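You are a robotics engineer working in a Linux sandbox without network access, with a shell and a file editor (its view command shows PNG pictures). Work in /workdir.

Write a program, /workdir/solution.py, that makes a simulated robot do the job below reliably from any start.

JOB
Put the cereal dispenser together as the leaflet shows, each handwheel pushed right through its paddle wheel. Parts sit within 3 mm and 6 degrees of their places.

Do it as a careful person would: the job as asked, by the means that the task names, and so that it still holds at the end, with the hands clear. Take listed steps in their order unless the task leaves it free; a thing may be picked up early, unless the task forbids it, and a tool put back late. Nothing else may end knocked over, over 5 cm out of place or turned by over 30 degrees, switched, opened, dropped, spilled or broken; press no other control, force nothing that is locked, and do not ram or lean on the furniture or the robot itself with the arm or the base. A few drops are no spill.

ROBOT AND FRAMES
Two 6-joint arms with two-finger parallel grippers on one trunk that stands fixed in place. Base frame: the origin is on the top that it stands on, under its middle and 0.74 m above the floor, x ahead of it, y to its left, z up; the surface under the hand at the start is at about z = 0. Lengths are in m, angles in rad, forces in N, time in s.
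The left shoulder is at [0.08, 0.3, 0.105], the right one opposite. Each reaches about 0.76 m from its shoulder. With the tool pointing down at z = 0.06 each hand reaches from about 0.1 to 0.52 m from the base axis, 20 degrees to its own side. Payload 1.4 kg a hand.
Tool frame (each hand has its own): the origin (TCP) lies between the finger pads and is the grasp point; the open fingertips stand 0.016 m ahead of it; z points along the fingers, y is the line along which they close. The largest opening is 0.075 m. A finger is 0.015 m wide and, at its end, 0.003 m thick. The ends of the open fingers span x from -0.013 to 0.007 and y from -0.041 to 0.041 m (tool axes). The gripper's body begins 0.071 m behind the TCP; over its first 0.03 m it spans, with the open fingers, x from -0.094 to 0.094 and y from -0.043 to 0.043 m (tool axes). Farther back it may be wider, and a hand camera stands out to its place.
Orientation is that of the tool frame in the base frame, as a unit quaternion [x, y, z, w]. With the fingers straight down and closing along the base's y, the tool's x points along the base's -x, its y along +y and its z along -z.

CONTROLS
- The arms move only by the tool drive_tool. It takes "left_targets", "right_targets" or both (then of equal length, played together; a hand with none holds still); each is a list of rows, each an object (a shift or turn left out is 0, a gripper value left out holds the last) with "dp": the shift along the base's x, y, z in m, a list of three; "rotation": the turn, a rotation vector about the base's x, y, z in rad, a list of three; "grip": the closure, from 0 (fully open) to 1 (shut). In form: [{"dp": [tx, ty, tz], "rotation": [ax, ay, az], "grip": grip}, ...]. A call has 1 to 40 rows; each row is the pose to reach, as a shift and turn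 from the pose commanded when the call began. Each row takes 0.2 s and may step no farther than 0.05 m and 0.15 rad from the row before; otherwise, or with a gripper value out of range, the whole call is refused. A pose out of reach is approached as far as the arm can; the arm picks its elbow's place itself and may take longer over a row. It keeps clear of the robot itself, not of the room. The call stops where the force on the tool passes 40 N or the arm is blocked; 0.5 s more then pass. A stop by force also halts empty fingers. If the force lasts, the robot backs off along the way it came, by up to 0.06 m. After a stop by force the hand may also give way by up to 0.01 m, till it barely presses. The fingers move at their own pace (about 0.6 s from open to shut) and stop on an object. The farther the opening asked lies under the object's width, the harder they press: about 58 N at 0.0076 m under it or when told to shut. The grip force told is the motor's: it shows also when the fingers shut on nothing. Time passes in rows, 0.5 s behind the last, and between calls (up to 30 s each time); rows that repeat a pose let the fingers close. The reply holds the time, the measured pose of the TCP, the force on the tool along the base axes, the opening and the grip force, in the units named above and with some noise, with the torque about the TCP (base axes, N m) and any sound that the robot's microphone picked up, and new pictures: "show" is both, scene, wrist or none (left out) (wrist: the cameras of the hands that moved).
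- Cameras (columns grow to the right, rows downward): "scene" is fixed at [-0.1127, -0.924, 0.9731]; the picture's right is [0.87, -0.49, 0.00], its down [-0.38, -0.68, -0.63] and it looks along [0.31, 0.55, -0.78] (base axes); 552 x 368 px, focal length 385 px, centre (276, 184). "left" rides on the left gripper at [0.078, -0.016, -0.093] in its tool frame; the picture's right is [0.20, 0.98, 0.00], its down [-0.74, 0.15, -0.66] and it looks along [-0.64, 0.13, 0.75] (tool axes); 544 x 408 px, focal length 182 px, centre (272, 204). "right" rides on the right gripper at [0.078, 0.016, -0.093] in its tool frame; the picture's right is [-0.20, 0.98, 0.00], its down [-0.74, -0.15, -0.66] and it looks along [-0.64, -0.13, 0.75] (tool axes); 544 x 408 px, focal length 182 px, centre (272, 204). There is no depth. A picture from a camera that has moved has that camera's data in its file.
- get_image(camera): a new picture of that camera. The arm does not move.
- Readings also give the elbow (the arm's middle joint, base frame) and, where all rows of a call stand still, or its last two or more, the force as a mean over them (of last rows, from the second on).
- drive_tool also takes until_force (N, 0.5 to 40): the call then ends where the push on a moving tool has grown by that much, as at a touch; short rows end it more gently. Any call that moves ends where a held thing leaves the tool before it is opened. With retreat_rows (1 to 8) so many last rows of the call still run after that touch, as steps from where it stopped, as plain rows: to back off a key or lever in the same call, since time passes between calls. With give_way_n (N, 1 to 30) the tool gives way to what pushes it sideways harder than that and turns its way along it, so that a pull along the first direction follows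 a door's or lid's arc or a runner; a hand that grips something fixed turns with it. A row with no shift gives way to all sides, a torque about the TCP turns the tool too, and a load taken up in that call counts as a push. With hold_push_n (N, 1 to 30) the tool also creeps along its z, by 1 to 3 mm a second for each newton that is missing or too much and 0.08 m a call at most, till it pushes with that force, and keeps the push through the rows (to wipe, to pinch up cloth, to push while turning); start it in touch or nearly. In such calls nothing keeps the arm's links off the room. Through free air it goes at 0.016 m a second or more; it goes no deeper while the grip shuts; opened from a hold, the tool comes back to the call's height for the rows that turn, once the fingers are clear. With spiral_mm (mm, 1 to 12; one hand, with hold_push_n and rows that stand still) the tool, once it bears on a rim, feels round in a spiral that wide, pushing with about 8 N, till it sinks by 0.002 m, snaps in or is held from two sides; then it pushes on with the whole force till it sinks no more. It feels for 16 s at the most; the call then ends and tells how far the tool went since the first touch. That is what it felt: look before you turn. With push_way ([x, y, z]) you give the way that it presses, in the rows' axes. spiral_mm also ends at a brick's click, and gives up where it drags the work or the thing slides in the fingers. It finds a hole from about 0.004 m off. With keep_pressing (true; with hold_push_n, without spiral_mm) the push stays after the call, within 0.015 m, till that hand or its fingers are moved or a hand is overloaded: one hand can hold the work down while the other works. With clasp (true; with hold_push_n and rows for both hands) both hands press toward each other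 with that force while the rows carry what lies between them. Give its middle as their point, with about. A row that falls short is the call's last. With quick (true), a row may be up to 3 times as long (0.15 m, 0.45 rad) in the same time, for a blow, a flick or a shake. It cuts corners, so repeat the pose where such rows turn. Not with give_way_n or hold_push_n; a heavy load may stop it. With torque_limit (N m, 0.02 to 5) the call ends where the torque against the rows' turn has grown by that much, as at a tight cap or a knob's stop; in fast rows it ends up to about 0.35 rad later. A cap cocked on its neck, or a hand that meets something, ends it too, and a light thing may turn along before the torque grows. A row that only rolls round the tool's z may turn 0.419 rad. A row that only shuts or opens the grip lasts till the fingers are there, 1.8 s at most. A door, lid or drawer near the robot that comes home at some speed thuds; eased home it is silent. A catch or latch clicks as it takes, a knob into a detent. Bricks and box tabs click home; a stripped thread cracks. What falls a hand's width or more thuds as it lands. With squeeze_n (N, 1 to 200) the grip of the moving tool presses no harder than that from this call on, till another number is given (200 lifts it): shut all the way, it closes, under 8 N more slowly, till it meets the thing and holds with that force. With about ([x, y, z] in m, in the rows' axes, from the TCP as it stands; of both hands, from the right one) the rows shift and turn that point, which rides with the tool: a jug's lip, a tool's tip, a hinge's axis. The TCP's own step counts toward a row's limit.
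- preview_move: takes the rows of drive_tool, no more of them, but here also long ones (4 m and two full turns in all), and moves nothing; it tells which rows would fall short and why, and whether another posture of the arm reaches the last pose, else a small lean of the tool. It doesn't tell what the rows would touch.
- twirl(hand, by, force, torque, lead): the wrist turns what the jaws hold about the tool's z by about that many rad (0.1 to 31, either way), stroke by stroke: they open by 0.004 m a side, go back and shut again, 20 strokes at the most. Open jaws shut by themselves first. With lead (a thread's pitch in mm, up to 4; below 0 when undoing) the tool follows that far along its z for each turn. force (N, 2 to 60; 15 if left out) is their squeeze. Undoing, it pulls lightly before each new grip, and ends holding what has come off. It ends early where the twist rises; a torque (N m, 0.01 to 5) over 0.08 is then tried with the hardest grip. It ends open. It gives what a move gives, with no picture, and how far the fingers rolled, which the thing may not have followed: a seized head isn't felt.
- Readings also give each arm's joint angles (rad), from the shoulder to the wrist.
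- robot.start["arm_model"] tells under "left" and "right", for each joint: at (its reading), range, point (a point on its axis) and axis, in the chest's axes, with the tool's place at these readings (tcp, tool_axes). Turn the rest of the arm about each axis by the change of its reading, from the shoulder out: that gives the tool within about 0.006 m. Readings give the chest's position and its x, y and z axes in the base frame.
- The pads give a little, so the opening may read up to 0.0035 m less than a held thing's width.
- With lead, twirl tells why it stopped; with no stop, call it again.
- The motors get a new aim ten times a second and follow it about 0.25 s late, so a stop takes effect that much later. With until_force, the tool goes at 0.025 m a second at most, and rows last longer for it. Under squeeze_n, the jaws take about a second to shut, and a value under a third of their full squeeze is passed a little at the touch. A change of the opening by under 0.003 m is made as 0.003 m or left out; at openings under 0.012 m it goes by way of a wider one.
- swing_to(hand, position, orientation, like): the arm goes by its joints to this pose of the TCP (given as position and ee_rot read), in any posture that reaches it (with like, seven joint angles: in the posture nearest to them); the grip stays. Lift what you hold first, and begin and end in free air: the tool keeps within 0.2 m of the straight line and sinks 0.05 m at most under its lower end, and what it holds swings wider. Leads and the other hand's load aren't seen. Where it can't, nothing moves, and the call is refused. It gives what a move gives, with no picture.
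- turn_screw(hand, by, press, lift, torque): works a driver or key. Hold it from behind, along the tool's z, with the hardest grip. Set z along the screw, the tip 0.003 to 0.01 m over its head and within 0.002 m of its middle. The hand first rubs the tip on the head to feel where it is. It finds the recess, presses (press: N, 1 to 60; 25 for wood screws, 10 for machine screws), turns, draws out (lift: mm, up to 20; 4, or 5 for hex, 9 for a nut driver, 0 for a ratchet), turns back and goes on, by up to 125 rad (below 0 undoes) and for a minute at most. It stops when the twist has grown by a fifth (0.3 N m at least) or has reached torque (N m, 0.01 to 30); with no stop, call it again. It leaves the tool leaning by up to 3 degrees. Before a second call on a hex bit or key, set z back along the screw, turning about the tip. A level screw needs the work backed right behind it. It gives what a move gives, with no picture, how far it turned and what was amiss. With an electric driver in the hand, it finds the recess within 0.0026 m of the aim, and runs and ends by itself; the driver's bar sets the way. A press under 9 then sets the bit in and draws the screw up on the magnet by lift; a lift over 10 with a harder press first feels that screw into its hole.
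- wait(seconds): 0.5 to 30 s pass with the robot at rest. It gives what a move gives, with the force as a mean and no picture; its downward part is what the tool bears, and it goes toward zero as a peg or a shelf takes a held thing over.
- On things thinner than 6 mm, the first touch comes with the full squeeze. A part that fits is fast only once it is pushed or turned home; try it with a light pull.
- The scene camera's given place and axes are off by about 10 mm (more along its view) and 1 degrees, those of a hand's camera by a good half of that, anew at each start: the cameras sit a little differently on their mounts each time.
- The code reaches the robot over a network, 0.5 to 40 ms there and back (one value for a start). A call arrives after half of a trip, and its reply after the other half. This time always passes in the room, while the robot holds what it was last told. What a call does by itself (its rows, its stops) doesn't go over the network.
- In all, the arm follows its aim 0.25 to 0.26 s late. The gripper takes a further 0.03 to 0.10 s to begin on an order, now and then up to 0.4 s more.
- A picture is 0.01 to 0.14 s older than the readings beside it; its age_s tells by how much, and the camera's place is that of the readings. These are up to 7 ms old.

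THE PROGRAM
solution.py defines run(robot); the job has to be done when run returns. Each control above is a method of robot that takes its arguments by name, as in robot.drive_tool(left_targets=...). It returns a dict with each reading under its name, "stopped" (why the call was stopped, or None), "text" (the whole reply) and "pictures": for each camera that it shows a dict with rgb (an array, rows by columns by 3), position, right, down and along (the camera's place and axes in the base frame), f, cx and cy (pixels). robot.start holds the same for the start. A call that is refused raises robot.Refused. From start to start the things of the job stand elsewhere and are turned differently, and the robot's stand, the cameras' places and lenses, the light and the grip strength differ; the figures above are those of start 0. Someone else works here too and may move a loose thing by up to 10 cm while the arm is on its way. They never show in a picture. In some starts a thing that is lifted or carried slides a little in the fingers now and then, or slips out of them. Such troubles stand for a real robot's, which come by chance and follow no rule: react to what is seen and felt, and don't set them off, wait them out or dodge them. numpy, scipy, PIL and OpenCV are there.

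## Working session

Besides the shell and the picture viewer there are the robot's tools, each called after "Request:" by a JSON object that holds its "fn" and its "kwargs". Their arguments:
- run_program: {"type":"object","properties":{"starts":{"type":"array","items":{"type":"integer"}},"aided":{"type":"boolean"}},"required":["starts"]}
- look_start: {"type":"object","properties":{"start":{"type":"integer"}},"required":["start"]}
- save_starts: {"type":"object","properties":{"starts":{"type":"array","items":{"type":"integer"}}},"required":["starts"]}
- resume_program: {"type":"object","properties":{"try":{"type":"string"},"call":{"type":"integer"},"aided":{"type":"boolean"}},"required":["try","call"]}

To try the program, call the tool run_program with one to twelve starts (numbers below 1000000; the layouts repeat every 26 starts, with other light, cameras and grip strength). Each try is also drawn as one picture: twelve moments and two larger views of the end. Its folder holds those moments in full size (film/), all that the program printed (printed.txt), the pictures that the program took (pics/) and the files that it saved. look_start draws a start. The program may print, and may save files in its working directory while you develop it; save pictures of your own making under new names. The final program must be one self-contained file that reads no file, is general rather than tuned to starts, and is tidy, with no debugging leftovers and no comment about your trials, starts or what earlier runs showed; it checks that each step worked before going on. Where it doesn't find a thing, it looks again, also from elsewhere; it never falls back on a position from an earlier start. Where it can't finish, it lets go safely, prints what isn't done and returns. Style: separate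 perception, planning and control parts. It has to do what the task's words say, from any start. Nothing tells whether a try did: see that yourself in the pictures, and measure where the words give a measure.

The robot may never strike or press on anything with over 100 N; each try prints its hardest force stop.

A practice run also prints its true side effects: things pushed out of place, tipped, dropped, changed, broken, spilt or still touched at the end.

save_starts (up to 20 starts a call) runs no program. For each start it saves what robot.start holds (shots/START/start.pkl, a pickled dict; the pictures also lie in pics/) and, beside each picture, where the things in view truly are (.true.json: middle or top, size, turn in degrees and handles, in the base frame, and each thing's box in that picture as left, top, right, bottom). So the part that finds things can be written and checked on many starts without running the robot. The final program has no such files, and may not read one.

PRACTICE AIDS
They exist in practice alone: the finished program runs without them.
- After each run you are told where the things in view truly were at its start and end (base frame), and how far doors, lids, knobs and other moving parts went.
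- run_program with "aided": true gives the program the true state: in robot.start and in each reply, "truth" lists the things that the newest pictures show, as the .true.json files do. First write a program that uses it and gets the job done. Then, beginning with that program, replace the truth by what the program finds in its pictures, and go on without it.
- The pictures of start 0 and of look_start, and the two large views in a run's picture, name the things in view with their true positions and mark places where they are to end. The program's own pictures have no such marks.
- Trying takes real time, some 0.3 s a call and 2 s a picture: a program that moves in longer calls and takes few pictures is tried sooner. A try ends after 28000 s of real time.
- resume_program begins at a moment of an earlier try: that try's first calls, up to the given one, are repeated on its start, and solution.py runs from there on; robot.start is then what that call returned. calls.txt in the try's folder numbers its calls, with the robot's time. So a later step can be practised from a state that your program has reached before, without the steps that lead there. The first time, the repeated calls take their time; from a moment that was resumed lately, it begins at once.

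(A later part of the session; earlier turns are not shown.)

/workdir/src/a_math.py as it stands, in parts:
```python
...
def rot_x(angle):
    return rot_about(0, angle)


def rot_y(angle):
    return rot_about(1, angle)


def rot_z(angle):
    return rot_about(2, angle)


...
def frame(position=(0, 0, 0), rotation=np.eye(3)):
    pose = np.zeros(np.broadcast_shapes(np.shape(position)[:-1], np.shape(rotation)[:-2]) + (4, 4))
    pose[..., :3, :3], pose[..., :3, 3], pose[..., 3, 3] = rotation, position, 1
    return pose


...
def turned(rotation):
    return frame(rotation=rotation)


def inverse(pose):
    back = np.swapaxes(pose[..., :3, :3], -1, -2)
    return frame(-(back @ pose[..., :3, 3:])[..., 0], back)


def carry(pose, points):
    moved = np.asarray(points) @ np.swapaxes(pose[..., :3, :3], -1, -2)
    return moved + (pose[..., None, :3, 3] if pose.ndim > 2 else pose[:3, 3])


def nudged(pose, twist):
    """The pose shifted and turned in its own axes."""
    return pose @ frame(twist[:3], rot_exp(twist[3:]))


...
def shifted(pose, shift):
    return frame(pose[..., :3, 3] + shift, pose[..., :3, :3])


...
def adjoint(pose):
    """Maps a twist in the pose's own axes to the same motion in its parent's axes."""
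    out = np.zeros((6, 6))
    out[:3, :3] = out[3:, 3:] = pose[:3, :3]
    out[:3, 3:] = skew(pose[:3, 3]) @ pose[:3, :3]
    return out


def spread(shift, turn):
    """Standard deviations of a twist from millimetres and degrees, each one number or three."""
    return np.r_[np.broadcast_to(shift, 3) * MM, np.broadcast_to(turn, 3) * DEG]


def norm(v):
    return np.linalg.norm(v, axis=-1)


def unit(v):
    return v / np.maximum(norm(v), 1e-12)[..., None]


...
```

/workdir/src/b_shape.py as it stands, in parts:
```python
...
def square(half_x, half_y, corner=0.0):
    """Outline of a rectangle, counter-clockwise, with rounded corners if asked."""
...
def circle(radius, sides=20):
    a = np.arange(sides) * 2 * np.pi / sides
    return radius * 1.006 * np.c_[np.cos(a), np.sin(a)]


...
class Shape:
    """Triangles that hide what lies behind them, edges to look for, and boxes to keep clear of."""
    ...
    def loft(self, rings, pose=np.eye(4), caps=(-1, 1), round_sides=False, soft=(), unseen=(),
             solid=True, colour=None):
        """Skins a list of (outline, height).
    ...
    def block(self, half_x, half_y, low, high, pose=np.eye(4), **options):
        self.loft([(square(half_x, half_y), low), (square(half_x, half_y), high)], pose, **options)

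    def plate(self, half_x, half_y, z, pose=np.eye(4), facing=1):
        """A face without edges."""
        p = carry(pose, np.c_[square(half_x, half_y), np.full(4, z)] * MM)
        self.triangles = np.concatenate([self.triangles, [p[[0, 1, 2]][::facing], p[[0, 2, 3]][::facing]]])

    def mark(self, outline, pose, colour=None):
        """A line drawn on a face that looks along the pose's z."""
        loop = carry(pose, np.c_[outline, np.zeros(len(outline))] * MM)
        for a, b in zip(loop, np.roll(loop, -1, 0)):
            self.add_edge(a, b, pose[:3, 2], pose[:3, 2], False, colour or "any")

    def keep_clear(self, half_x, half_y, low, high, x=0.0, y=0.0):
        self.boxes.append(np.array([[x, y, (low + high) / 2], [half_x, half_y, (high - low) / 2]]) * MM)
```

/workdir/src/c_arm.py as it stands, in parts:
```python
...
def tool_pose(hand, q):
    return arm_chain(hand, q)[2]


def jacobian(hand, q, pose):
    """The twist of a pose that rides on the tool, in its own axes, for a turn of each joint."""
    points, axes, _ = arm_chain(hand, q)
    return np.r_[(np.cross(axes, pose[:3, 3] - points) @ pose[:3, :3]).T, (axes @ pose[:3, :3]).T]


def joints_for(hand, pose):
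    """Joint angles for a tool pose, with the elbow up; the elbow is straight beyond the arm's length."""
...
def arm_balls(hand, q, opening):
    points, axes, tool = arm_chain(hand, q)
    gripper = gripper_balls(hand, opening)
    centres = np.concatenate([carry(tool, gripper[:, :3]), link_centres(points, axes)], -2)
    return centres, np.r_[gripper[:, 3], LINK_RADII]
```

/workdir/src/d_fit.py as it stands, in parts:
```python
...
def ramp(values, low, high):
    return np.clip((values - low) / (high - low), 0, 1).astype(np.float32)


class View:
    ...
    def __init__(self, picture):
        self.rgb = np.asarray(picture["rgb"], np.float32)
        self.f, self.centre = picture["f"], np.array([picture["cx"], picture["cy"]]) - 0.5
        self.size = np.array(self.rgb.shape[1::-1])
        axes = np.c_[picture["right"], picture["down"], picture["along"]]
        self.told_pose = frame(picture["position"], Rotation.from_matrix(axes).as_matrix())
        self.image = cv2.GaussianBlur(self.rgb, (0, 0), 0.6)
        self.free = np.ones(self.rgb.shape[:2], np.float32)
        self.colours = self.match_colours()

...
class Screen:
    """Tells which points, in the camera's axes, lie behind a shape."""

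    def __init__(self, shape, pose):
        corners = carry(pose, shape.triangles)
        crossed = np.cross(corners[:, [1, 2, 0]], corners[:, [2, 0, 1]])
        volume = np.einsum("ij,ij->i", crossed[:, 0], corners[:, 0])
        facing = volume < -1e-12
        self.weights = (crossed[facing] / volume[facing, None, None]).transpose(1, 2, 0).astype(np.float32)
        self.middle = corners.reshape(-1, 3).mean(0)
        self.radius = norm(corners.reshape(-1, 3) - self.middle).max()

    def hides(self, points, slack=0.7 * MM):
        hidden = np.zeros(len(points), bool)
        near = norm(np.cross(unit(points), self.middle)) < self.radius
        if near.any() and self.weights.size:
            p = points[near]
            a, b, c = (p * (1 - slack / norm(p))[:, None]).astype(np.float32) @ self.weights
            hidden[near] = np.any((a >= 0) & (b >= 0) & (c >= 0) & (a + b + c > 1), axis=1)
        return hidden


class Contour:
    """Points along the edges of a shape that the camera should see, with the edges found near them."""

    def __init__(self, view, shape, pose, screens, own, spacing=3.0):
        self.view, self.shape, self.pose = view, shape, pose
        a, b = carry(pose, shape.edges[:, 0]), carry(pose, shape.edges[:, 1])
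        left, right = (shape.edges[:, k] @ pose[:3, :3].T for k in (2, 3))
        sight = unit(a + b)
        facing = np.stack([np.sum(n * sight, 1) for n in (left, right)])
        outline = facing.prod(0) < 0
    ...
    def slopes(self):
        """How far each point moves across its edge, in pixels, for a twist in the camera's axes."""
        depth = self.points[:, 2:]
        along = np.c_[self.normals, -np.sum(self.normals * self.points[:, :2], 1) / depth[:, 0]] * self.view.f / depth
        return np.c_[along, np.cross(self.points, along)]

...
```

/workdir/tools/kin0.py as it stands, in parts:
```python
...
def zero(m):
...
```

View /workdir/view/a.png

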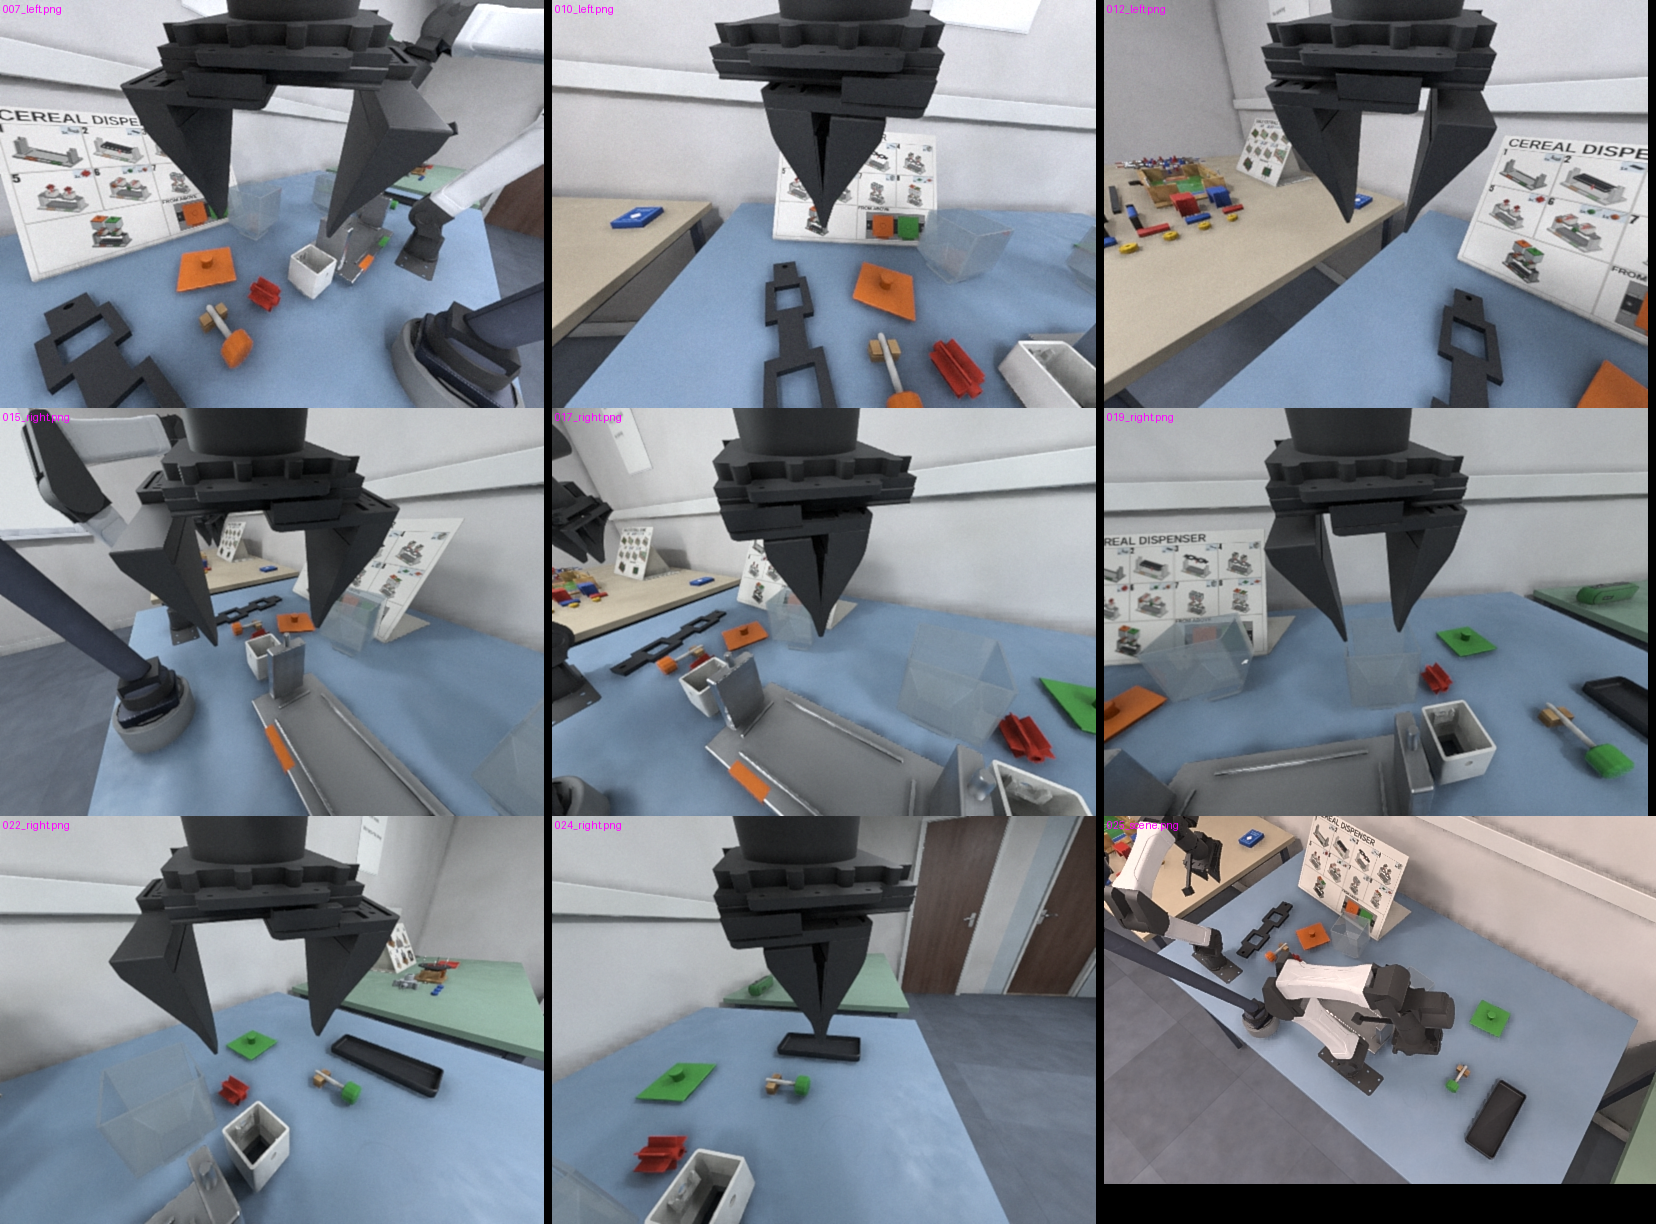

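```bash
cd /workdir && cat > src/d_parts.py <<'E'


# ======================================================================================
# The parts: how they look, lie and may be held
# ======================================================================================

def turns(rotate, count):
    return turned(rotate(np.arange(count) * 2 * np.pi / count))


class Grasp:
    """The tool's pose in a part's axes, with the width gripped and the opening to come in with."""

    def __init__(self, pose, width, opening, cost):
        self.pose, self.width, self.opening, self.cost = pose, width * MM, opening * MM, cost


def pinches(spot, depth, width, opening, leans, best_lean=0, cost=0.0):
    """Grasps that close along the spot's y, with the fingertips that far below it, at each lean."""
    tip = np.array([(6, 0, 16), (-3, 0, 16), (-11, 0, 11), (-29, 0, -11), (-65, 0, -51)])
    found = []
    for lean in leans:
        rotation = rot_y(-lean * DEG) @ FINGERS_DOWN
        height = -depth - (tip @ rotation.T)[:, 2].min()
        back = -(rotation @ [-1, 0, 16 - min(depth / 2, 8)])[0]
        found.append(Grasp(spot @ at(back, 0, height, rotation), width, opening, cost + ((lean - best_lean) / 40) ** 2))
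    return found


class Kind:
    """What alike parts share. Lies are the poses in which such a part rests on the table."""

    def __init__(self, shape, symmetries, lies, grasps, marks=None):
        self.shape, self.symmetries, self.lies = shape, symmetries, lies
        self.grasps = [Grasp(s @ g.pose, g.width / MM, g.opening / MM, g.cost) for s in symmetries for g in grasps]
        corners = shape.triangles.reshape(-1, 3)
        self.middle = (corners.min(0) + corners.max(0)) / 2
        self.radius = norm(corners - self.middle).max()
        self.marks = marks or [(shape.colour, self.middle)]


ACROSS = turned(rot_z(np.pi / 2))
WINDOW_X, PIN_X = 60, 128


def stand_kind():
    s = Shape("steel")
    s.block(139.5, 61.5, 0, 15)
    s.keep_clear(140, 62, 0, 18)
    for side in (-1, 1):
        s.block(8.2, 28.4, 15, 109.5, at(side * PIN_X), caps=(0, 1), unseen=(0,))
        s.loft([(circle(4.8, 12), 109.5), (circle(4.8, 12), 128), (circle(3.5, 12), 130)], at(side * PIN_X),
               caps=(0, 1), round_sides=True, soft=(1,), unseen=(0,))
        s.block(88, 1.3, 15, 18, at(0, side * 43.7), caps=(0, 1))
        s.block(1.3, 28, 15, 18, at(side * 104.8), caps=(0, 1))
        s.mark(square(28, 6.3), at(side * WINDOW_X, -56.4, 15.6), "green" if side > 0 else "orange")
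        s.keep_clear(8.5, 28.5, 18, 110, side * PIN_X)
        s.keep_clear(5, 5, 110, 130, side * PIN_X)
    grasps = [g for side in (-1, 1) for turn in turns(rot_z, 2) for y in (16, -16)
              for g in pinches(at(side * PIN_X, y, 109.5) @ ACROSS @ turn, 22, 16.4, 45, (-20, 0, 20))]
    marks = [("orange", np.array([-WINDOW_X, -56.4, 15.6]) * MM), ("green", np.array([WINDOW_X, -56.4, 15.6]) * MM)]
    return Kind(s, turns(rot_z, 1), [at()], grasps, marks)


def tray_kind():
    s = Shape("black")
    outer, inner = square(99.8, 40.1, 7.7), square(97.3, 37.6, 5.2)
    s.loft([(square(97, 37.2, 7.7), 0), (outer, 3.3), (outer, 18.5), (inner, 18.5), (inner, 2.5)],
           round_sides=True, soft=(0, 1, 2, 3), unseen=(4,))
    s.keep_clear(100, 40, 0, 20)
    grasps = [g for turn in turns(rot_z, 2) for x in (0, -15, 15, -45, 45)
              for g in pinches(at(x, 38.8, 20) @ turn, 14, 2.5, 30, range(-40, 41, 10), 0, (x / 30) ** 2)]
    grasps += [g for turn in turns(rot_z, 2)
               for g in pinches(at(98.5, 0, 20) @ ACROSS @ turn, 14, 2.5, 30, range(-30, 41, 10), 0, 1.5)]
    return Kind(s, turns(rot_z, 2), [at()], grasps)


def bridge_kind():
    s = Shape("black")
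    edge = [(-140, -22), (-96, -22), (-96, -36), (-24, -36), (-24, -18), (24, -18), (24, -36), (96, -36), (96, -22), (140, -22)]
    outline = np.array(edge + [(-x, -y) for x, y in edge])
    s.loft([(outline, -6), (outline, 6)], solid=False)
    for facing in (-1, 1):
        s.plate(24, 18, 6 * facing, facing=facing)
        for side in (-1, 1):
            s.plate(22, 22, 6 * facing, at(side * 118), facing)
            s.mark(circle(5.5, 12), at(side * PIN_X, 0, 6 * facing, rot_x((1 - facing) * np.pi / 2)))
            for bar in (-1, 1):
                s.plate(36, 6.9, 6 * facing, at(side * WINDOW_X, bar * 29.1), facing)
                s.plate(6.9, 22.2, 6 * facing, at(side * WINDOW_X + bar * 29.1), facing)
    for side in (-1, 1):
        s.loft([(square(22.2, 22.2), 6), (square(22.2, 22.2), -6)], at(side * WINDOW_X), caps=(1, -1), solid=False)
        s.keep_clear(36, 36, -6, 6, side * WINDOW_X)
    s.keep_clear(140, 22, -6, 6)
    symmetries = np.concatenate([turns(rot_z, 2), turns(rot_z, 2) @ turned(rot_x(np.pi))])
    return Kind(s, symmetries, [at(z=6)], pinches(at(z=6), 10.5, 36, 62, range(-30, 31, 10), -10))


def chute_kind():
    s = Shape("white")
    outer, inner, spout, bore = square(29, 29, 3.7), square(25.9, 25.9, 0.5), square(20.4, 20.4, 1), square(17.5, 17.5, 0.5)
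    s.loft([(spout, 0), (spout, 16), (outer, 16), (outer, 66), (inner, 66), (inner, 26), (bore, 16), (bore, 0)],
           caps=(0, 0), round_sides=True, unseen=(1, 5, 6))
    for side in (-1, 1):
        s.mark(circle(4.5, 12), at(0, side * 29, 51, rot_x(-side * np.pi / 2)))
    s.keep_clear(29, 29, 16, 66)
    s.keep_clear(21, 21, 0, 16)
    grasps = [g for turn in turns(rot_z, 4)[:2] for g in pinches(at(z=66) @ turn, 22, 58, 75, range(-30, 41, 10), 5)]
    return Kind(s, turns(rot_z, 2), [at()], grasps)


def paddle_kind():
    s = Shape("red")
    s.loft([(circle(7.3, 12), -25.3), (circle(7.3, 12), 25.3)], ALONG_Y, round_sides=True)
    for turn in turns(rot_z, 6):
        s.block(6.75, 1.1, -19.25, 19.25, ALONG_Y @ turn @ at(14.05))
    for side in (-1, 1):
        s.mark(circle(4.4, 12), at(0, side * 25.3, 0, rot_x(-side * np.pi / 2)))
    s.keep_clear(19, 25, -19, 19)
    symmetries = np.concatenate([turns(rot_y, 6), turns(rot_y, 6) @ turned(rot_z(np.pi))])
    return Kind(s, symmetries, [at(z=18.7)], pinches(at(z=18.5) @ ACROSS, 11, 22.7, 40, range(-20, 31, 10), 0))


def handwheel_kind(colour):
    s = Shape(colour)
    s.loft([(circle(14.8), -42.5), (circle(17.3), -40), (circle(17.3), -23.7), (circle(14.8), -21.2)], ALONG_Y,
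           round_sides=True, soft=(0, 1, 2, 3))
    s.loft([(circle(4.1, 12), -21.2), (circle(4.1, 12), 39.5), (circle(2.5, 12), 42.5)], ALONG_Y,
           round_sides=True, soft=(1, 2), unseen=(0,), colour="white")
    s.keep_clear(15, 11, -15, 15, 0, -32)
    s.keep_clear(4, 32, -4, 4, 0, 10.5)
    grasps = [g for turn in turns(rot_z, 2)
              for g in pinches(at(0, -32, 5) @ ACROSS @ turn, 15, 34.6, 58, range(-30, 31, 10), 0)]
    return Kind(s, turns(rot_y, 24), [at(z=17.3)], grasps, [(colour, np.array([0, -32, 0]) * MM)])


def hopper_kind():
    s = Shape("haze", clear=True)
    s.loft([(square(24.4, 24.4), 0), (square(24.4, 24.4), 11.6), (square(46.6, 46.6), 39.3), (square(46.6, 46.6), 130),
            (square(45.3, 45.3), 130)], caps=(0, 0))
    s.keep_clear(47.5, 47.5, 30, 130)
    s.keep_clear(28, 28, 0, 30)
    grasps = [g for turn in turns(rot_z, 2) for g in pinches(at(0, 46, 130) @ turn, 24, 2, 30, range(-50, 51, 10), 20)]
    return Kind(s, turns(rot_z, 4), [at()], grasps)


def lid_kind(colour):
    s = Shape(colour)
    s.block(43, 43, 0, 7, unseen=(1,))
    s.block(48.3, 48.3, 7, 9.4)
    s.loft([(circle(9.9), 9.4), (circle(9.9), 31)], caps=(0, 1), round_sides=True)
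    s.keep_clear(48.5, 48.5, 0, 10)
    s.keep_clear(9, 9, 10, 32)
    grasps = [g for turn in turns(rot_z, 24)[:6] for g in pinches(at(z=31) @ turn, 18, 20, 48, range(-50, 51, 10), 20)]
    return Kind(s, turns(rot_z, 4), [at()], grasps, [(colour, np.array([0, 0, 11]) * MM)])


def finger_shape(hand, opening):
    """The fingers as their camera sees them; the carriage and the body only hide."""
    s, half = Shape("finger"), opening / MM / 2
    for side in (-1, 1):
        root = -67 if side == -SIDES[hand] else -61.5
        rings = [(np.array([(6, 0.3), (6, thick), (6 - wide, thick), (6 - wide, hollow)]) + [0, half], z)
                 for z, wide, thick, hollow in ((root, 85, 23.3, 3.2), (-50.5, 71, 23.8, 3.2), (-10.6, 35.4, 7.3, 0.8),
                                                (11, 16.7, 3.3, 0), (16, 8.9, 2.4, -0.2))]
        s.loft([((ring * [1, side])[::side], z) for ring, z in rings], round_sides=True, soft=(4,), unseen=(0, 1, 2, 3))
    count = len(s.edges)
    s.block(8, 20, -80, -60.5, at(-2, -SIDES[hand] * (half - 17)))
    s.block(20, 14, -80, -60, at(-70, SIDES[hand] * (half + 10)))
    s.block(47, 49, -100, -70, at(-44))
    s.edges, s.outline_only = s.edges[:count], s.outline_only[:count]
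    return s
E
cat > src/e_fit.py <<'E'


# ======================================================================================
# Perception: pictures and the fitting of shapes to their edges
# ======================================================================================

class View:
    """A picture with its lens, how well each pixel matches each of the parts' colours, and its edges."""

    MARGIN = 64

    def __init__(self, picture):
        self.rgb = np.asarray(picture["rgb"], np.float32)
        self.f, self.centre = picture["f"], np.array([picture["cx"], picture["cy"]]) - 0.5
        self.size = np.array(self.rgb.shape[1::-1])
        axes = np.c_[picture["right"], picture["down"], picture["along"]]
        self.told_pose = frame(picture["position"], Rotation.from_matrix(axes).as_matrix())
        self.image = cv2.GaussianBlur(self.rgb, (0, 0), 0.6)
        self.logs = np.log(cv2.GaussianBlur(self.rgb, (0, 0), 0.9) + 8)
        self.colours = self.match_colours()
        self.cover_with(np.full(self.rgb.shape[:2], 9.0, np.float32))

    def cover_with(self, depths):
        """Takes the depth of the robot in each pixel; its own gripper is at zero."""
        self.cover, self.free = depths, (depths > 0).astype(np.float32)
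        self.fields = {}

    def match_colours(self):
        r, g, b = cv2.split(self.logs)
        blue, light = b - r, (r + g + b) / 3
        top = ((blue > 0.15) & (blue < 0.65) & (g > r) & (g < b + 0.03) & (light > 4.2))[::3, ::3]
        top_blue, top_light = (float(np.median(m[::3, ::3][top])) for m in (blue, light)) if top.sum() > 300 else (0.35, 4.9)
        vivid = ramp(r - np.minimum(g, b), 0.45, 0.75)
        yellowish = ramp((g - b) / np.maximum(r - b, 0.1), 0.2, 0.4)
        neutral = ramp(blue / top_blue, 0.75, 0.45) * ramp(np.maximum(r, g) - b, 0.4, 0.25)
        grey = ramp(np.maximum(np.maximum(r, g), b) - np.minimum(np.minimum(r, g), b), 0.5, 0.35)
        return {"red": vivid * (1 - yellowish),
                "orange": ramp(r - b, 0.7, 1.0) * yellowish,
                "green": ramp(g - np.maximum(r, b), 0.15, 0.35),
                "black": ramp(light - top_light, -0.45, -0.75) * grey,
                "finger": ramp(light - top_light, 0.0, -0.5) * grey,
                "white": neutral * ramp(light - top_light, -0.75, -0.35),
                "steel": neutral,
                "haze": ramp(blue / top_blue, 0.95, 0.7) * ramp(light - top_light, -0.6, -0.3) * grey}

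    def field(self, colour):
        """A padded, blurred map of edge directions (as doubled angles) and of the slope of a colour."""
        if "edges" not in self.fields:
            dx, dy = (cv2.Sobel(self.logs, cv2.CV_32F, *d, scale=0.125) for d in ((1, 0), (0, 1)))
            xx, xy, yy = (cv2.transform(m, np.ones((1, 3))) for m in (dx * dx, dx * dy, dy * dy))
            self.fields["edges"] = [m / (xx + yy + 2.5e-4) * self.free for m in (xx - yy, 2 * xy)]
        if colour not in self.fields:
            slopes = [cv2.Sobel(self.colours[colour], cv2.CV_32F, *d, scale=-0.6) * self.free for d in ((1, 0), (0, 1))]
            stack = cv2.GaussianBlur(cv2.merge(self.fields["edges"] + slopes), (0, 0), 1.4)
            self.fields[colour] = cv2.copyMakeBorder(stack, *[self.MARGIN] * 4, cv2.BORDER_CONSTANT)
        return self.fields[colour]

    def pixels(self, points):
        return self.f * points[..., :2] / np.maximum(points[..., 2:], 1e-3) + self.centre

    def rays(self, pixels):
        slopes = (np.asarray(pixels, float) - self.centre) / self.f
        return np.concatenate([slopes, np.ones_like(slopes[..., :1])], -1)

    @staticmethod
    def sample(image, pixels):
        grid = pixels.astype(np.float32).reshape(len(pixels), -1, 2)
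        values = cv2.remap(image, grid, None, cv2.INTER_LINEAR, borderMode=cv2.BORDER_REPLICATE)
        return values if pixels.ndim == 3 else values[:, 0]

    def shows(self, points):
        pixels = self.pixels(points)
        inside = (points[:, 2] > 0.02) & np.all((pixels > 2) & (pixels < self.size - 3), axis=1)
        columns, rows = np.round(pixels[inside]).astype(int).T
        inside[inside] = points[inside, 2] < self.cover[rows, columns]
        return inside

    def paint(self, image, triangles, value):
        """Fills triangles that are given in the camera's axes."""
        for corners in self.pixels(triangles[triangles[..., 2].min(1) > 0.01]):
            cv2.fillConvexPoly(image, np.round(corners).astype(np.int32), value)


class Screen:
    """Tells which points, in the camera's axes, lie behind a shape."""

    def __init__(self, shape, pose):
        corners = carry(pose, shape.triangles)
        crossed = np.cross(corners[:, [1, 2, 0]], corners[:, [2, 0, 1]])
        volume = np.einsum("ij,ij->i", crossed[:, 0], corners[:, 0])
        facing = volume < -1e-12
        self.weights = (crossed[facing] / volume[facing, None, None]).transpose(1, 2, 0).astype(np.float32)
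        self.middle = corners.reshape(-1, 3).mean(0)
        self.radius = norm(corners.reshape(-1, 3) - self.middle).max()

    def hides(self, points, slack=0.7 * MM):
        hidden, distance = np.zeros(len(points), bool), norm(points)
        near = (points @ self.middle / distance) ** 2 > self.middle @ self.middle - self.radius ** 2
        if near.any() and self.weights.size:
            a, b, c = (points[near] * (1 - slack / distance[near, None])).astype(np.float32) @ self.weights
            hidden[near] = np.any((np.minimum(np.minimum(a, b), c) >= 0) & (a + b + c > 1), axis=1)
        return hidden


class Contour:
    """Points along the edges of a shape that the camera should see, with the edges found near them."""

    SPACING = 3.0

    def __init__(self, view, shape, pose, screens, most=260):
        self.view, self.shape = view, shape
        a, b = carry(pose, shape.edges[:, 0]), carry(pose, shape.edges[:, 1])
        left, right = (shape.edges[:, k] @ pose[:3, :3].T for k in (2, 3))
        facing = np.stack([np.sum(n * (a + b), 1) for n in (left, right)])
        outline = facing.prod(0) < 0
        wanted = (outline | ((facing.min(0) < 0) & ~shape.outline_only)) & (np.maximum(a[:, 2], b[:, 2]) > 0.02)
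        ends = [np.clip(view.pixels(p), -150, view.size + 150) for p in (a, b)]
        length = norm(ends[0] - ends[1]) * wanted
        spacing = max(self.SPACING, length.sum() / (2.5 * most))
        steps = np.where(length > 0.25 * spacing, np.maximum(np.round(length / spacing), 1), 0).astype(int)
        edge = np.repeat(np.arange(len(a)), steps)
        share = (np.arange(len(edge)) - np.repeat(np.cumsum(steps) - steps, steps) + 0.5) / steps[edge]
        points = a[edge] + share[:, None] * (b - a)[edge]
        own = Screen(shape, pose)
        unhidden = ~own.hides(points)
        keep = unhidden & view.shows(points)
        plane = np.cross(a, b)
        plane *= np.where(np.sum(plane * (left + right), 1) < 0, -1, 1)[:, None]
        normals = unit(plane[edge, :2])
        step_out = np.c_[normals, np.zeros(len(edge))] * points[:, 2:] / view.f
        for screen in screens:
            keep[keep] = ~(screen.hides(points[keep]) | screen.hides((points + 2 * step_out)[keep], 3 * MM))
        self.share_seen = keep.sum() / max(unhidden.sum(), 1)
        self.edge, self.points, self.normals = edge[keep], points[keep], normals[keep]
        self.outer = outline[self.edge] & ~own.hides((points + 1.5 * step_out)[keep] * 50)
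        self.length = np.minimum(length / np.maximum(steps, 1) / self.SPACING, 1.5)[self.edge]
        self.pixels = view.pixels(self.points)

    def slopes(self, normals=None):
        """How far each point moves across its edge, in pixels, for a twist in the camera's axes."""
        normals, depth = self.normals if normals is None else normals, self.points[:, 2:]
        along = np.c_[normals, -np.sum(normals * self.points[:, :2], 1) / depth[:, 0]] * self.view.f / depth
        return np.c_[along, np.cross(self.points, along)]

    def likeness(self, shifts):
        """A rough measure of how well the contour suits the picture at each of these shifts."""
        rows = slice(None, None, max(1, len(self.points) // 80))
        field, (nx, ny) = self.view.field(self.shape.colour), self.normals[rows].T
        spots = np.round(self.pixels[rows]).astype(int) + self.view.MARGIN
        index = (spots @ [1, field.shape[1]])[:, None] + shifts @ [1, field.shape[1]]
        wanted = np.c_[nx * nx - ny * ny, 2 * nx * ny, self.normals[rows] * self.outer[rows, None]]
        total = (field.reshape(-1, 4)[index] @ wanted[:, :, None].astype(np.float32))[..., 0].mean(0)
        return total * self.length.sum()

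    def search(self, reach, most=4):
        """Finds the picture's edges near each point, and how well each suits the shape."""
        view, count = self.view, len(self.points)
        offsets = np.arange(-reach - 1.5, reach + 1.6, 0.5)
        grid = self.pixels[:, None] + offsets[:, None] * self.normals[:, None]
        tangent = self.normals[:, None, ::-1] * [1, -1]
        profile = sum(view.sample(view.image, grid + k * tangent) for k in (-1, 0, 1)) / 3
        order = np.arange(count)
        together = (self.edge[:, None] == self.edge) & (np.abs(order[:, None] - order) <= (4 if self.shape.clear else 1))
        pooled = together.sum(1)
        profile = ((together / pooled[:, None]).astype(np.float32) @ profile.reshape(count, -1)).reshape(profile.shape)
        change, third = profile[:, 2:] - profile[:, :-2], np.full(3, 1 / 3, np.float32)
        strength = np.sqrt(np.maximum(2 * change ** 2 @ third - (change @ third) ** 2, 0))
        floor = (0.9 + 0.006 * profile[:, 2:-2] @ third) * (0.4 + 1.3 / np.sqrt(pooled))[:, None]
        mid, before, after = strength[:, 1:-1], strength[:, :-2], strength[:, 2:]
        ratio = mid / floor
        merit = np.where((mid > before) & (mid >= after), ramp(ratio, 0.6, 1.2) * ratio / (ratio + 1.5), 0)
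        place = offsets[2:-2] + 0.25 * (before - after) / np.minimum(before - 2 * mid + after, -1e-6)
        spots, out = grid[:, 2:-2], 1.6 * self.normals[:, None]
        merit *= view.sample(view.free, spots + out) * view.sample(view.free, spots - out)
        colours = np.array(self.shape.edge_colours)[self.edge]
        for colour in set(colours) & set(view.colours):
            rows = colours == colour
            inner, outer = (view.sample(view.colours[colour], (spots + k * out)[rows]) for k in (-1, 1))
            suits = np.where(self.outer[rows, None], inner * (1 - 0.7 * outer), 0.6 * np.maximum(inner, outer))
            least = {"steel": 0.35, "haze": 0.7}.get(colour, 0.1)
            merit[rows] *= least + (1 - least) * suits
        best = np.argsort(-merit, 1)[:, :most]
        self.offsets, self.merits = np.take_along_axis(place, best, 1), np.take_along_axis(merit, best, 1)

    def found(self):
        """For each point, the merit of the edge that lies right on it."""
        return np.max(self.merits * np.exp(-0.5 * (self.offsets / 0.9) ** 2), 1)


def shift_grid(reach, most=12):
    steps = np.unique(np.round(np.linspace(-reach, reach, 2 * int(min(reach / 1.5, most)) + 1))).astype(int)
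    return np.stack(np.meshgrid(steps, steps), -1).reshape(-1, 2)


class Fit:
    """Brings a shape's edges onto the picture's.

    The shape is expected at a pose in the camera's axes, and off it by the twist root @ unknowns,
    the unknowns being standard normal beforehand.
    """

    def __init__(self, view, shape, expected, root, screens):
        self.view, self.shape, self.expected, self.root, self.screens = view, shape, expected, root, screens
        self.unknowns, self.information, self.scatter = np.zeros(6), np.eye(6), np.eye(6)
        self.support = self.size = self.evidence = 0.0
        if self.trace():
            self.slide()
        if self.trace() and self.blur() > 1.2:
            self.explore()
        for reach, widths in ((4, (1.5, 1.0)), (3, (0.8, 0.6, 0.6))):
            if self.trace():
                self.search(reach)
                self.unknowns = self.climb(self.unknowns[None], widths)[0][0]
        if self.trace():
            self.contour.search(2, 2)
            self.size = self.contour.length.sum()
            self.support = self.contour.found() @ self.contour.length / self.size
            self.evidence = self.size * (self.support - 0.15) - 0.5 * self.unknowns @ self.unknowns

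    def trace(self):
        self.pose = nudged(self.expected, self.root @ self.unknowns)
        self.contour = Contour(self.view, self.shape, self.pose, self.screens)
        self.twists = adjoint(self.pose) @ self.root
        self.slopes = self.contour.slopes() @ self.twists
        return len(self.slopes) > 5

    def blur(self):
        """How far, in pixels, the edges may still be from where they are traced."""
        return np.percentile(norm(self.slopes @ self.scatter), 80)

    def search(self, reach):
        self.contour.search(reach)
        self.targets = self.contour.offsets + (self.slopes @ self.unknowns)[:, None]

    def slide(self):
        """Where the whole contour may lie far off, first finds the shift that suits it."""
        count = len(self.slopes)
        drift = np.array([self.contour.slopes(np.tile(n, (count, 1))).mean(0) for n in np.eye(2)]) @ self.twists
        covariance = drift @ drift.T + 4 * np.eye(2)
        reach = min(3 * np.sqrt(np.linalg.eigvalsh(covariance)[-1]), self.view.MARGIN - 1)
        if reach > 13:
            shifts, weights = shift_grid(reach, 22), np.linalg.inv(covariance)
            best = shifts[np.argmax(self.contour.likeness(shifts) - 0.5 * np.sum(shifts @ weights * shifts, 1))]
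            self.unknowns = drift.T @ weights @ best
            self.scatter = np.linalg.cholesky(np.eye(6) - drift.T @ weights @ drift)

    def weigh(self, tries, width, rows=slice(None)):
        misses = self.targets[rows] - (tries @ self.slopes[rows].T)[..., None]
        return self.contour.merits[rows] * np.exp(-0.5 * (misses / width) ** 2)

    def climb(self, tries, widths):
        for width in widths:
            weights = self.weigh(tries, width)
            weight = weights.max(2) * self.contour.length / max(width, 1.0) ** 2
            targets = self.targets[np.arange(len(self.targets)), weights.argmax(2)]
            weighted = self.slopes.T * weight[:, None]
            information = weighted @ self.slopes + np.eye(6)
            tries = np.linalg.solve(information, weighted @ targets[..., None])[..., 0]
        self.information = information[0]
        return tries, self.weigh(tries, widths[-1]).max(2) @ self.contour.length - 0.5 * np.sum(tries ** 2, 1)

    def explore(self, draws=500, kept=12):
        blur = self.blur()
        self.search(int(np.clip(2.8 * blur, 4, 30)))
        tries = self.unknowns + np.random.default_rng(0).normal(size=(draws, 6)) @ self.scatter.T
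        tries[0] = self.unknowns
        width, rows = float(np.clip(blur / 2.5, 1.2, 4)), slice(None, None, max(1, len(self.slopes) // 70))
        scores = self.weigh(tries, width, rows).max(2) @ self.contour.length[rows]
        scores[0] = np.inf
        tries, scores = self.climb(tries[np.argsort(-scores)[:kept]], np.geomspace(width, 0.8, 6))
        self.unknowns = tries[np.argmax(scores)]
E
git rm -q --cached x 2>/dev/null; rm src/d_fit.py
cat > src/f_world.py <<'E'


# ======================================================================================
# Perception: what is believed about the arms, the cameras and the parts (a Kalman filter)
# ======================================================================================

class Belief:
    """The joint covariance of the errors of everything that is estimated."""

    def __init__(self):
        self.covariance, self.members = np.zeros((0, 0)), []

    def enrol(self, member, deviations):
        start = len(self.covariance)
        self.covariance = np.pad(self.covariance, (0, len(deviations)))
        self.members.append(member)
        slots = slice(start, len(self.covariance))
        self.covariance[slots, slots] = np.diag(deviations ** 2)
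        return slots

    def fade(self, slots, kept, added):
        self.covariance[slots] *= kept
        self.covariance[:, slots] *= kept
        self.covariance[slots, slots] += added

    def root(self, twists, floor):
        return np.linalg.cholesky(twists @ self.covariance @ twists.T + np.diag(floor ** 2))

    def learn(self, twists, fit):
        gain = np.linalg.solve(fit.root, twists @ self.covariance).T
        self.covariance -= gain @ (np.eye(6) - np.linalg.inv(fit.information)) @ gain.T
        self.covariance = (self.covariance + self.covariance.T) / 2
        change = gain @ fit.unknowns
        for member in self.members:
            member.correct(change[member.slots])


class Node:
    """A pose that is estimated relative to its parent, or to the robot's base if it has none."""

    def __init__(self, belief, parent, local, deviations):
        self.belief, self.parent, self.local = belief, parent, local
        self.slots = belief.enrol(self, deviations)

    def pose(self):
        return self.local if self.parent is None else self.parent.pose() @ self.local

    def twists(self):
        """The twist of this pose, in its own axes, for each of the belief's errors."""
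        if self.parent is None:
            out = np.zeros((6, len(self.belief.covariance)))
        else:
            out = adjoint(inverse(self.local)) @ self.parent.twists()
        out[:, self.slots] += np.eye(6)
        return out

    def correct(self, change):
        self.local = nudged(self.local, change)

    def loosen(self, deviations, kept=1.0):
        """Adds doubt, given in the parent's axes."""
        root = adjoint(turned(self.local[:3, :3].T)) * deviations
        self.belief.fade(self.slots, kept, root @ root.T)

    def put(self, parent, local, deviations):
        self.parent, self.local = parent, local
        self.loosen(deviations, kept=0.0)


class Tool:
    """Where a tool truly is: its joints read wrong by a fixed part and by one that changes with posture."""

    FIXED = np.array([1.5, 1.5, 1.5, 1.8, 1.8, 2.5]) * DEG
    CHANGING = np.array([0.2, 0.3, 0.3, 0.35, 0.35, 0.35]) * DEG

    def __init__(self, belief, hand, q, opening):
        self.belief, self.hand, self.q, self.opening = belief, hand, q, opening
        self.errors = np.zeros(12)
        self.slots = belief.enrol(self, np.r_[self.FIXED, self.CHANGING])

    def misreading(self):
        return self.errors[:6] + self.errors[6:]

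    def joints(self):
        return self.q + self.misreading()

    def pose(self):
        return tool_pose(self.hand, self.joints())

    def twists(self):
        out = np.zeros((6, len(self.belief.covariance)))
        out[:, self.slots] = np.tile(jacobian(self.hand, self.joints(), self.pose()), 2)
        return out

    def correct(self, change):
        self.errors += change

    def moved(self, q, opening):
        kept = np.exp(-norm(q - self.q) / 1.2)
        self.errors[6:] *= kept
        self.belief.fade(slice(self.slots.start + 6, self.slots.stop), kept, np.diag(self.CHANGING ** 2 * (1 - kept ** 2)))
        self.q, self.opening = q, opening


class Part(Node):
    """A part of the dispenser. Its parent is the tool that holds it or the part that it sits on."""

    def __init__(self, belief, name, kind):
        super().__init__(belief, None, at(), np.zeros(6))
        self.name, self.kind, self.known = name, kind, False

    def held(self):
        return isinstance(self.parent, Tool)

    def middle(self):
        return carry(self.pose(), self.kind.middle)

    def lay(self, pose, shift, turn):
        """Believes the part to lie on the table, within that many millimetres and degrees."""
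        self.put(None, pose, spread((shift, shift, 0.3), (0.3, 0.3, turn)))
        self.known = True


def joints_read(reply, hand):
    return np.delete(np.array(reply[hand + "_joint angles"], float), 2)


class World:
    def __init__(self, start):
        self.belief = Belief()
        self.tools = {hand: Tool(self.belief, hand, joints_read(start, hand), start[hand + "_finger_gap"]) for hand in SIDES}
        self.cameras = {"scene": Node(self.belief, None, View(start["pictures"]["scene"]).told_pose, spread((9, 9, 15), 1.0))}
        self.told_mounts = {}
        for hand, tool in self.tools.items():
            self.told_mounts[hand] = inverse(tool.pose()) @ View(start["pictures"][hand]).told_pose
            self.cameras[hand] = Node(self.belief, tool, self.told_mounts[hand], spread((4.5, 4.5, 7), 0.55))
        chute, paddle, hopper = chute_kind(), paddle_kind(), hopper_kind()
        kinds = [("stand", stand_kind()), ("tray", tray_kind()), ("bridge", bridge_kind())]
        for colour in ("orange", "green"):
            kinds += [("chute", chute), ("paddle wheel", paddle), ("hopper", hopper),
                      (colour + " handwheel", handwheel_kind(colour)), (colour + " lid", lid_kind(colour))]
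        self.parts = [Part(self.belief, name, kind) for name, kind in kinds]

    def named(self, name):
        return [part for part in self.parts if part.name == name]

    def known(self):
        return [part for part in self.parts if part.known]
E
```

```text
(no output)
```

```bash
cd /workdir && cat > src/g_sight.py <<'E'


# ======================================================================================
# Perception: following and finding the parts in a picture
# ======================================================================================

TABLE_LOW, TABLE_HIGH = np.array([-0.06, -0.95]), np.array([0.6, 0.47])
FIT_FLOOR = spread(0.2, 0.12)
ENOUGH_SUPPORT = {"haze": 0.3, "steel": 0.33}


def convincing(fit, strictness=1.0):
    enough = ENOUGH_SUPPORT.get(fit.shape.colour, 0.33) * strictness
    return fit.size >= 14 and fit.support >= enough


class Sight:
    """One picture, from the scene camera or a hand's."""

    def __init__(self, world, name, picture):
        self.world, self.name, self.view, self.camera = world, name, View(picture), world.cameras[name]
        self.tool = world.tools.get(name)
        self.fits = {}
        if self.tool:
            self.tool.moved(joints_for(name, self.view.told_pose @ inverse(world.told_mounts[name])), self.tool.opening)

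    def seen(self, pose):
        return inverse(self.camera.pose()) @ pose

    def calibrate_mount(self):
        """Learns from the fingers' outline how the camera sits on its gripper."""
        expected = inverse(self.camera.local)
        twists = self.tool.twists() - adjoint(self.camera.local) @ self.camera.twists()
        root = self.world.belief.root(twists, spread(0.6, 0.6))
        fit = Fit(self.view, finger_shape(self.name, self.tool.opening), expected, root, [])
        if convincing(fit, 1.3):
            self.world.belief.learn(twists, fit)
        return fit

    def mask_robot(self):
        view = self.view
        depths = np.full(view.cover.shape, 9.0, np.float32)
        for hand, tool in self.world.tools.items():
            centres, radii = arm_balls(hand, tool.joints(), tool.opening)
            first = len(radii) - len(LINK_RADII) if hand == self.name else 0
            for centre, radius in zip(carry(self.seen(at()), centres[first:]), radii[first:] + 6 * MM):
                if centre[2] > 1.3 * radius:
                    size = view.f * radius * norm(centre) / centre[2] ** 2
                    cv2.circle(depths, np.round(view.pixels(centre)).astype(int), int(size) + 1, centre[2], -1)
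        if self.tool:
            gripper = np.zeros(depths.shape, np.uint8)
            view.paint(gripper, carry(inverse(self.camera.local), finger_shape(self.name, self.tool.opening).triangles), 1)
            depths[cv2.dilate(gripper, np.ones((3, 3), np.uint8)) > 0] = 0
        view.cover_with(depths)

    def in_view(self, part):
        """Roughly how many pixels across the part looks, or 0 if it is out of the picture."""
        middle = carry(self.seen(part.pose()), part.kind.middle)
        slack = np.arcsin(min(part.kind.radius / norm(middle), 1))
        inside = np.all(np.arctan2(np.abs(middle[:2]), middle[2]) < np.arctan(self.view.size / 2 / self.view.f) + slack)
        return 2 * self.view.f * slack * inside

    def screens(self, part):
        mine = carry(self.seen(part.pose()), part.kind.middle)
        found = []
        for other in self.world.known():
            pose = self.seen(other.pose())
            middle = carry(pose, other.kind.middle)
            gap = norm(unit(middle) - unit(mine)) - other.kind.radius / norm(middle) - part.kind.radius / norm(mine)
            if other is not part and not other.kind.shape.clear and gap < 0.1:
                found.append(Screen(other.kind.shape, pose))
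        return found

    def fit(self, part):
        expected = self.seen(part.pose())
        twists = part.twists() - adjoint(inverse(expected)) @ self.camera.twists()
        fit = Fit(self.view, part.kind.shape, expected, self.world.belief.root(twists, FIT_FLOOR), self.screens(part))
        fit.errors = twists
        return fit

    def follow(self, part):
        """Corrects the belief by where the part shows; False if it does not show where it is believed."""
        fit = self.fits[part] = self.fit(part)
        if convincing(fit):
            self.world.belief.learn(fit.errors, fit)
        return convincing(fit)

    def unexplained(self, colour, part):
        """The pixels of this colour that belong to neither the robot nor another known part."""
        taken = (self.view.cover < 0.25).astype(np.uint8)
        for other in self.world.known():
            if other is not part and other in self.fits and (other.kind is part.kind or not other.kind.shape.clear):
                self.view.paint(taken, carry(self.seen(other.pose()), other.kind.shape.triangles), 1)
        taken = cv2.dilate(taken, np.ones((5, 5), np.uint8))
        return (self.view.colours[colour] > 0.5) & (taken == 0) & (self.view.cover > 8)

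    def on_table(self, pixels, height):
        pose = self.camera.pose()
        rays = self.view.rays(pixels) @ pose[:3, :3].T
        return pose[:3, 3] + rays * ((height - pose[2, 3]) / np.minimum(rays[..., 2:], -1e-3))

    def seeds(self, part, colour, height):
        """Places at that height over the table where a patch of the colour shows."""
        mask = self.unexplained(colour, part)
        rows, columns = np.nonzero(mask)
        spots = self.on_table(np.c_[columns, rows], height)[:, :2]
        mask[rows, columns] = np.all((spots > TABLE_LOW) & (spots < TABLE_HIGH), 1) & (norm(spots) > 0.07)
        scale = lambda spot: self.view.f / carry(self.seen(at()), spot)[..., 2].clip(0.05)
        if colour == "haze":
            grid = np.mgrid[0.08:0.57:0.045, -0.8:0.35:0.045, height:1:9].reshape(3, -1).T
            grid = grid[self.view.shows(carry(self.seen(at()), grid)) & (scale(grid) > 270)]
            pixels = self.view.pixels(carry(self.seen(at()), grid))
            if not len(grid):
                return []
            filled = self.view.sample(cv2.blur(mask.astype(np.float32), (21, 21)), pixels)
            return [grid[k] for k in np.argsort(-filled)[:24] if filled[k] > 0.25]
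        _, _, stats, centres = cv2.connectedComponentsWithStats(mask.astype(np.uint8))
        spots = self.on_table(centres[1:], height)
        areas = stats[1:, cv2.CC_STAT_AREA] / scale(spots) ** 2
        fitting = (areas > 1e-4) & (areas < 6 * part.kind.radius ** 2) & (stats[1:, cv2.CC_STAT_AREA] > 15)
        return [spots[k] for k in np.argsort(-areas) if fitting[k]][:6]

    def guesses(self, part, lies):
        """Poses in which the part might lie by the patches of its colour, the likeliest first."""
        kind, ranked = part.kind, []
        step = np.clip(0.012 / kind.radius, 6 * DEG, 20 * DEG)
        for lie in lies:
            spun = lie @ kind.symmetries @ inverse(lie)
            period = 2 * np.pi / np.sum(spun[:, 2, 2] > 0.999)
            for colour, mark in kind.marks:
                mark = carry(lie, mark)
                for seed in self.seeds(part, colour, mark[2]):
                    distance = carry(self.seen(at()), seed)[2]
                    shifts = shift_grid(np.clip(self.view.f * min(0.5 * kind.radius, 0.03) / distance, 5, 40), 9)
                    best = (0.0, None)
                    for yaw in np.arange(0, period - 1e-6, step):
                        pose = frame(seed - rot_z(yaw) @ mark, rot_z(yaw)) @ lie
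                        contour = Contour(self.view, kind.shape, self.seen(pose), [], 50)
                        if contour.share_seen > 0.3 and len(contour.points) > 10:
                            scores = contour.likeness(shifts) / np.sqrt(contour.length.sum())
                            if scores.max() > best[0]:
                                pixel = self.view.pixels(carry(self.seen(at()), seed)) + shifts[scores.argmax()]
                                best = (scores.max(), shifted(pose, self.on_table(pixel, mark[2]) - seed))
                    if best[1] is not None:
                        ranked.append(best)
        return [pose for _, pose in sorted(ranked, key=lambda guess: -guess[0])]

    def find(self, part, lies=None):
        """Looks all over the picture for a part whose place is not known."""
        best = None
        for guess in self.guesses(part, lies or part.kind.lies[:1])[:3]:
            part.lay(guess, 8, 6)
            fit = self.fit(part)
            if convincing(fit, 1.2) and fit.contour.share_seen > 0.3 and (best is None or fit.evidence > best[0].evidence):
                best = (fit, guess)
        part.known = False
        if best:
            fit, guess = best
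            part.lay(guess, 100, 30)
            part.local = guess
            part.lay(self.laid(fit, guess), 60, 20)
            self.fits[part] = fit
            self.adopt(part, fit)
        return part.known
E
echo
```

```text
(no output)
```

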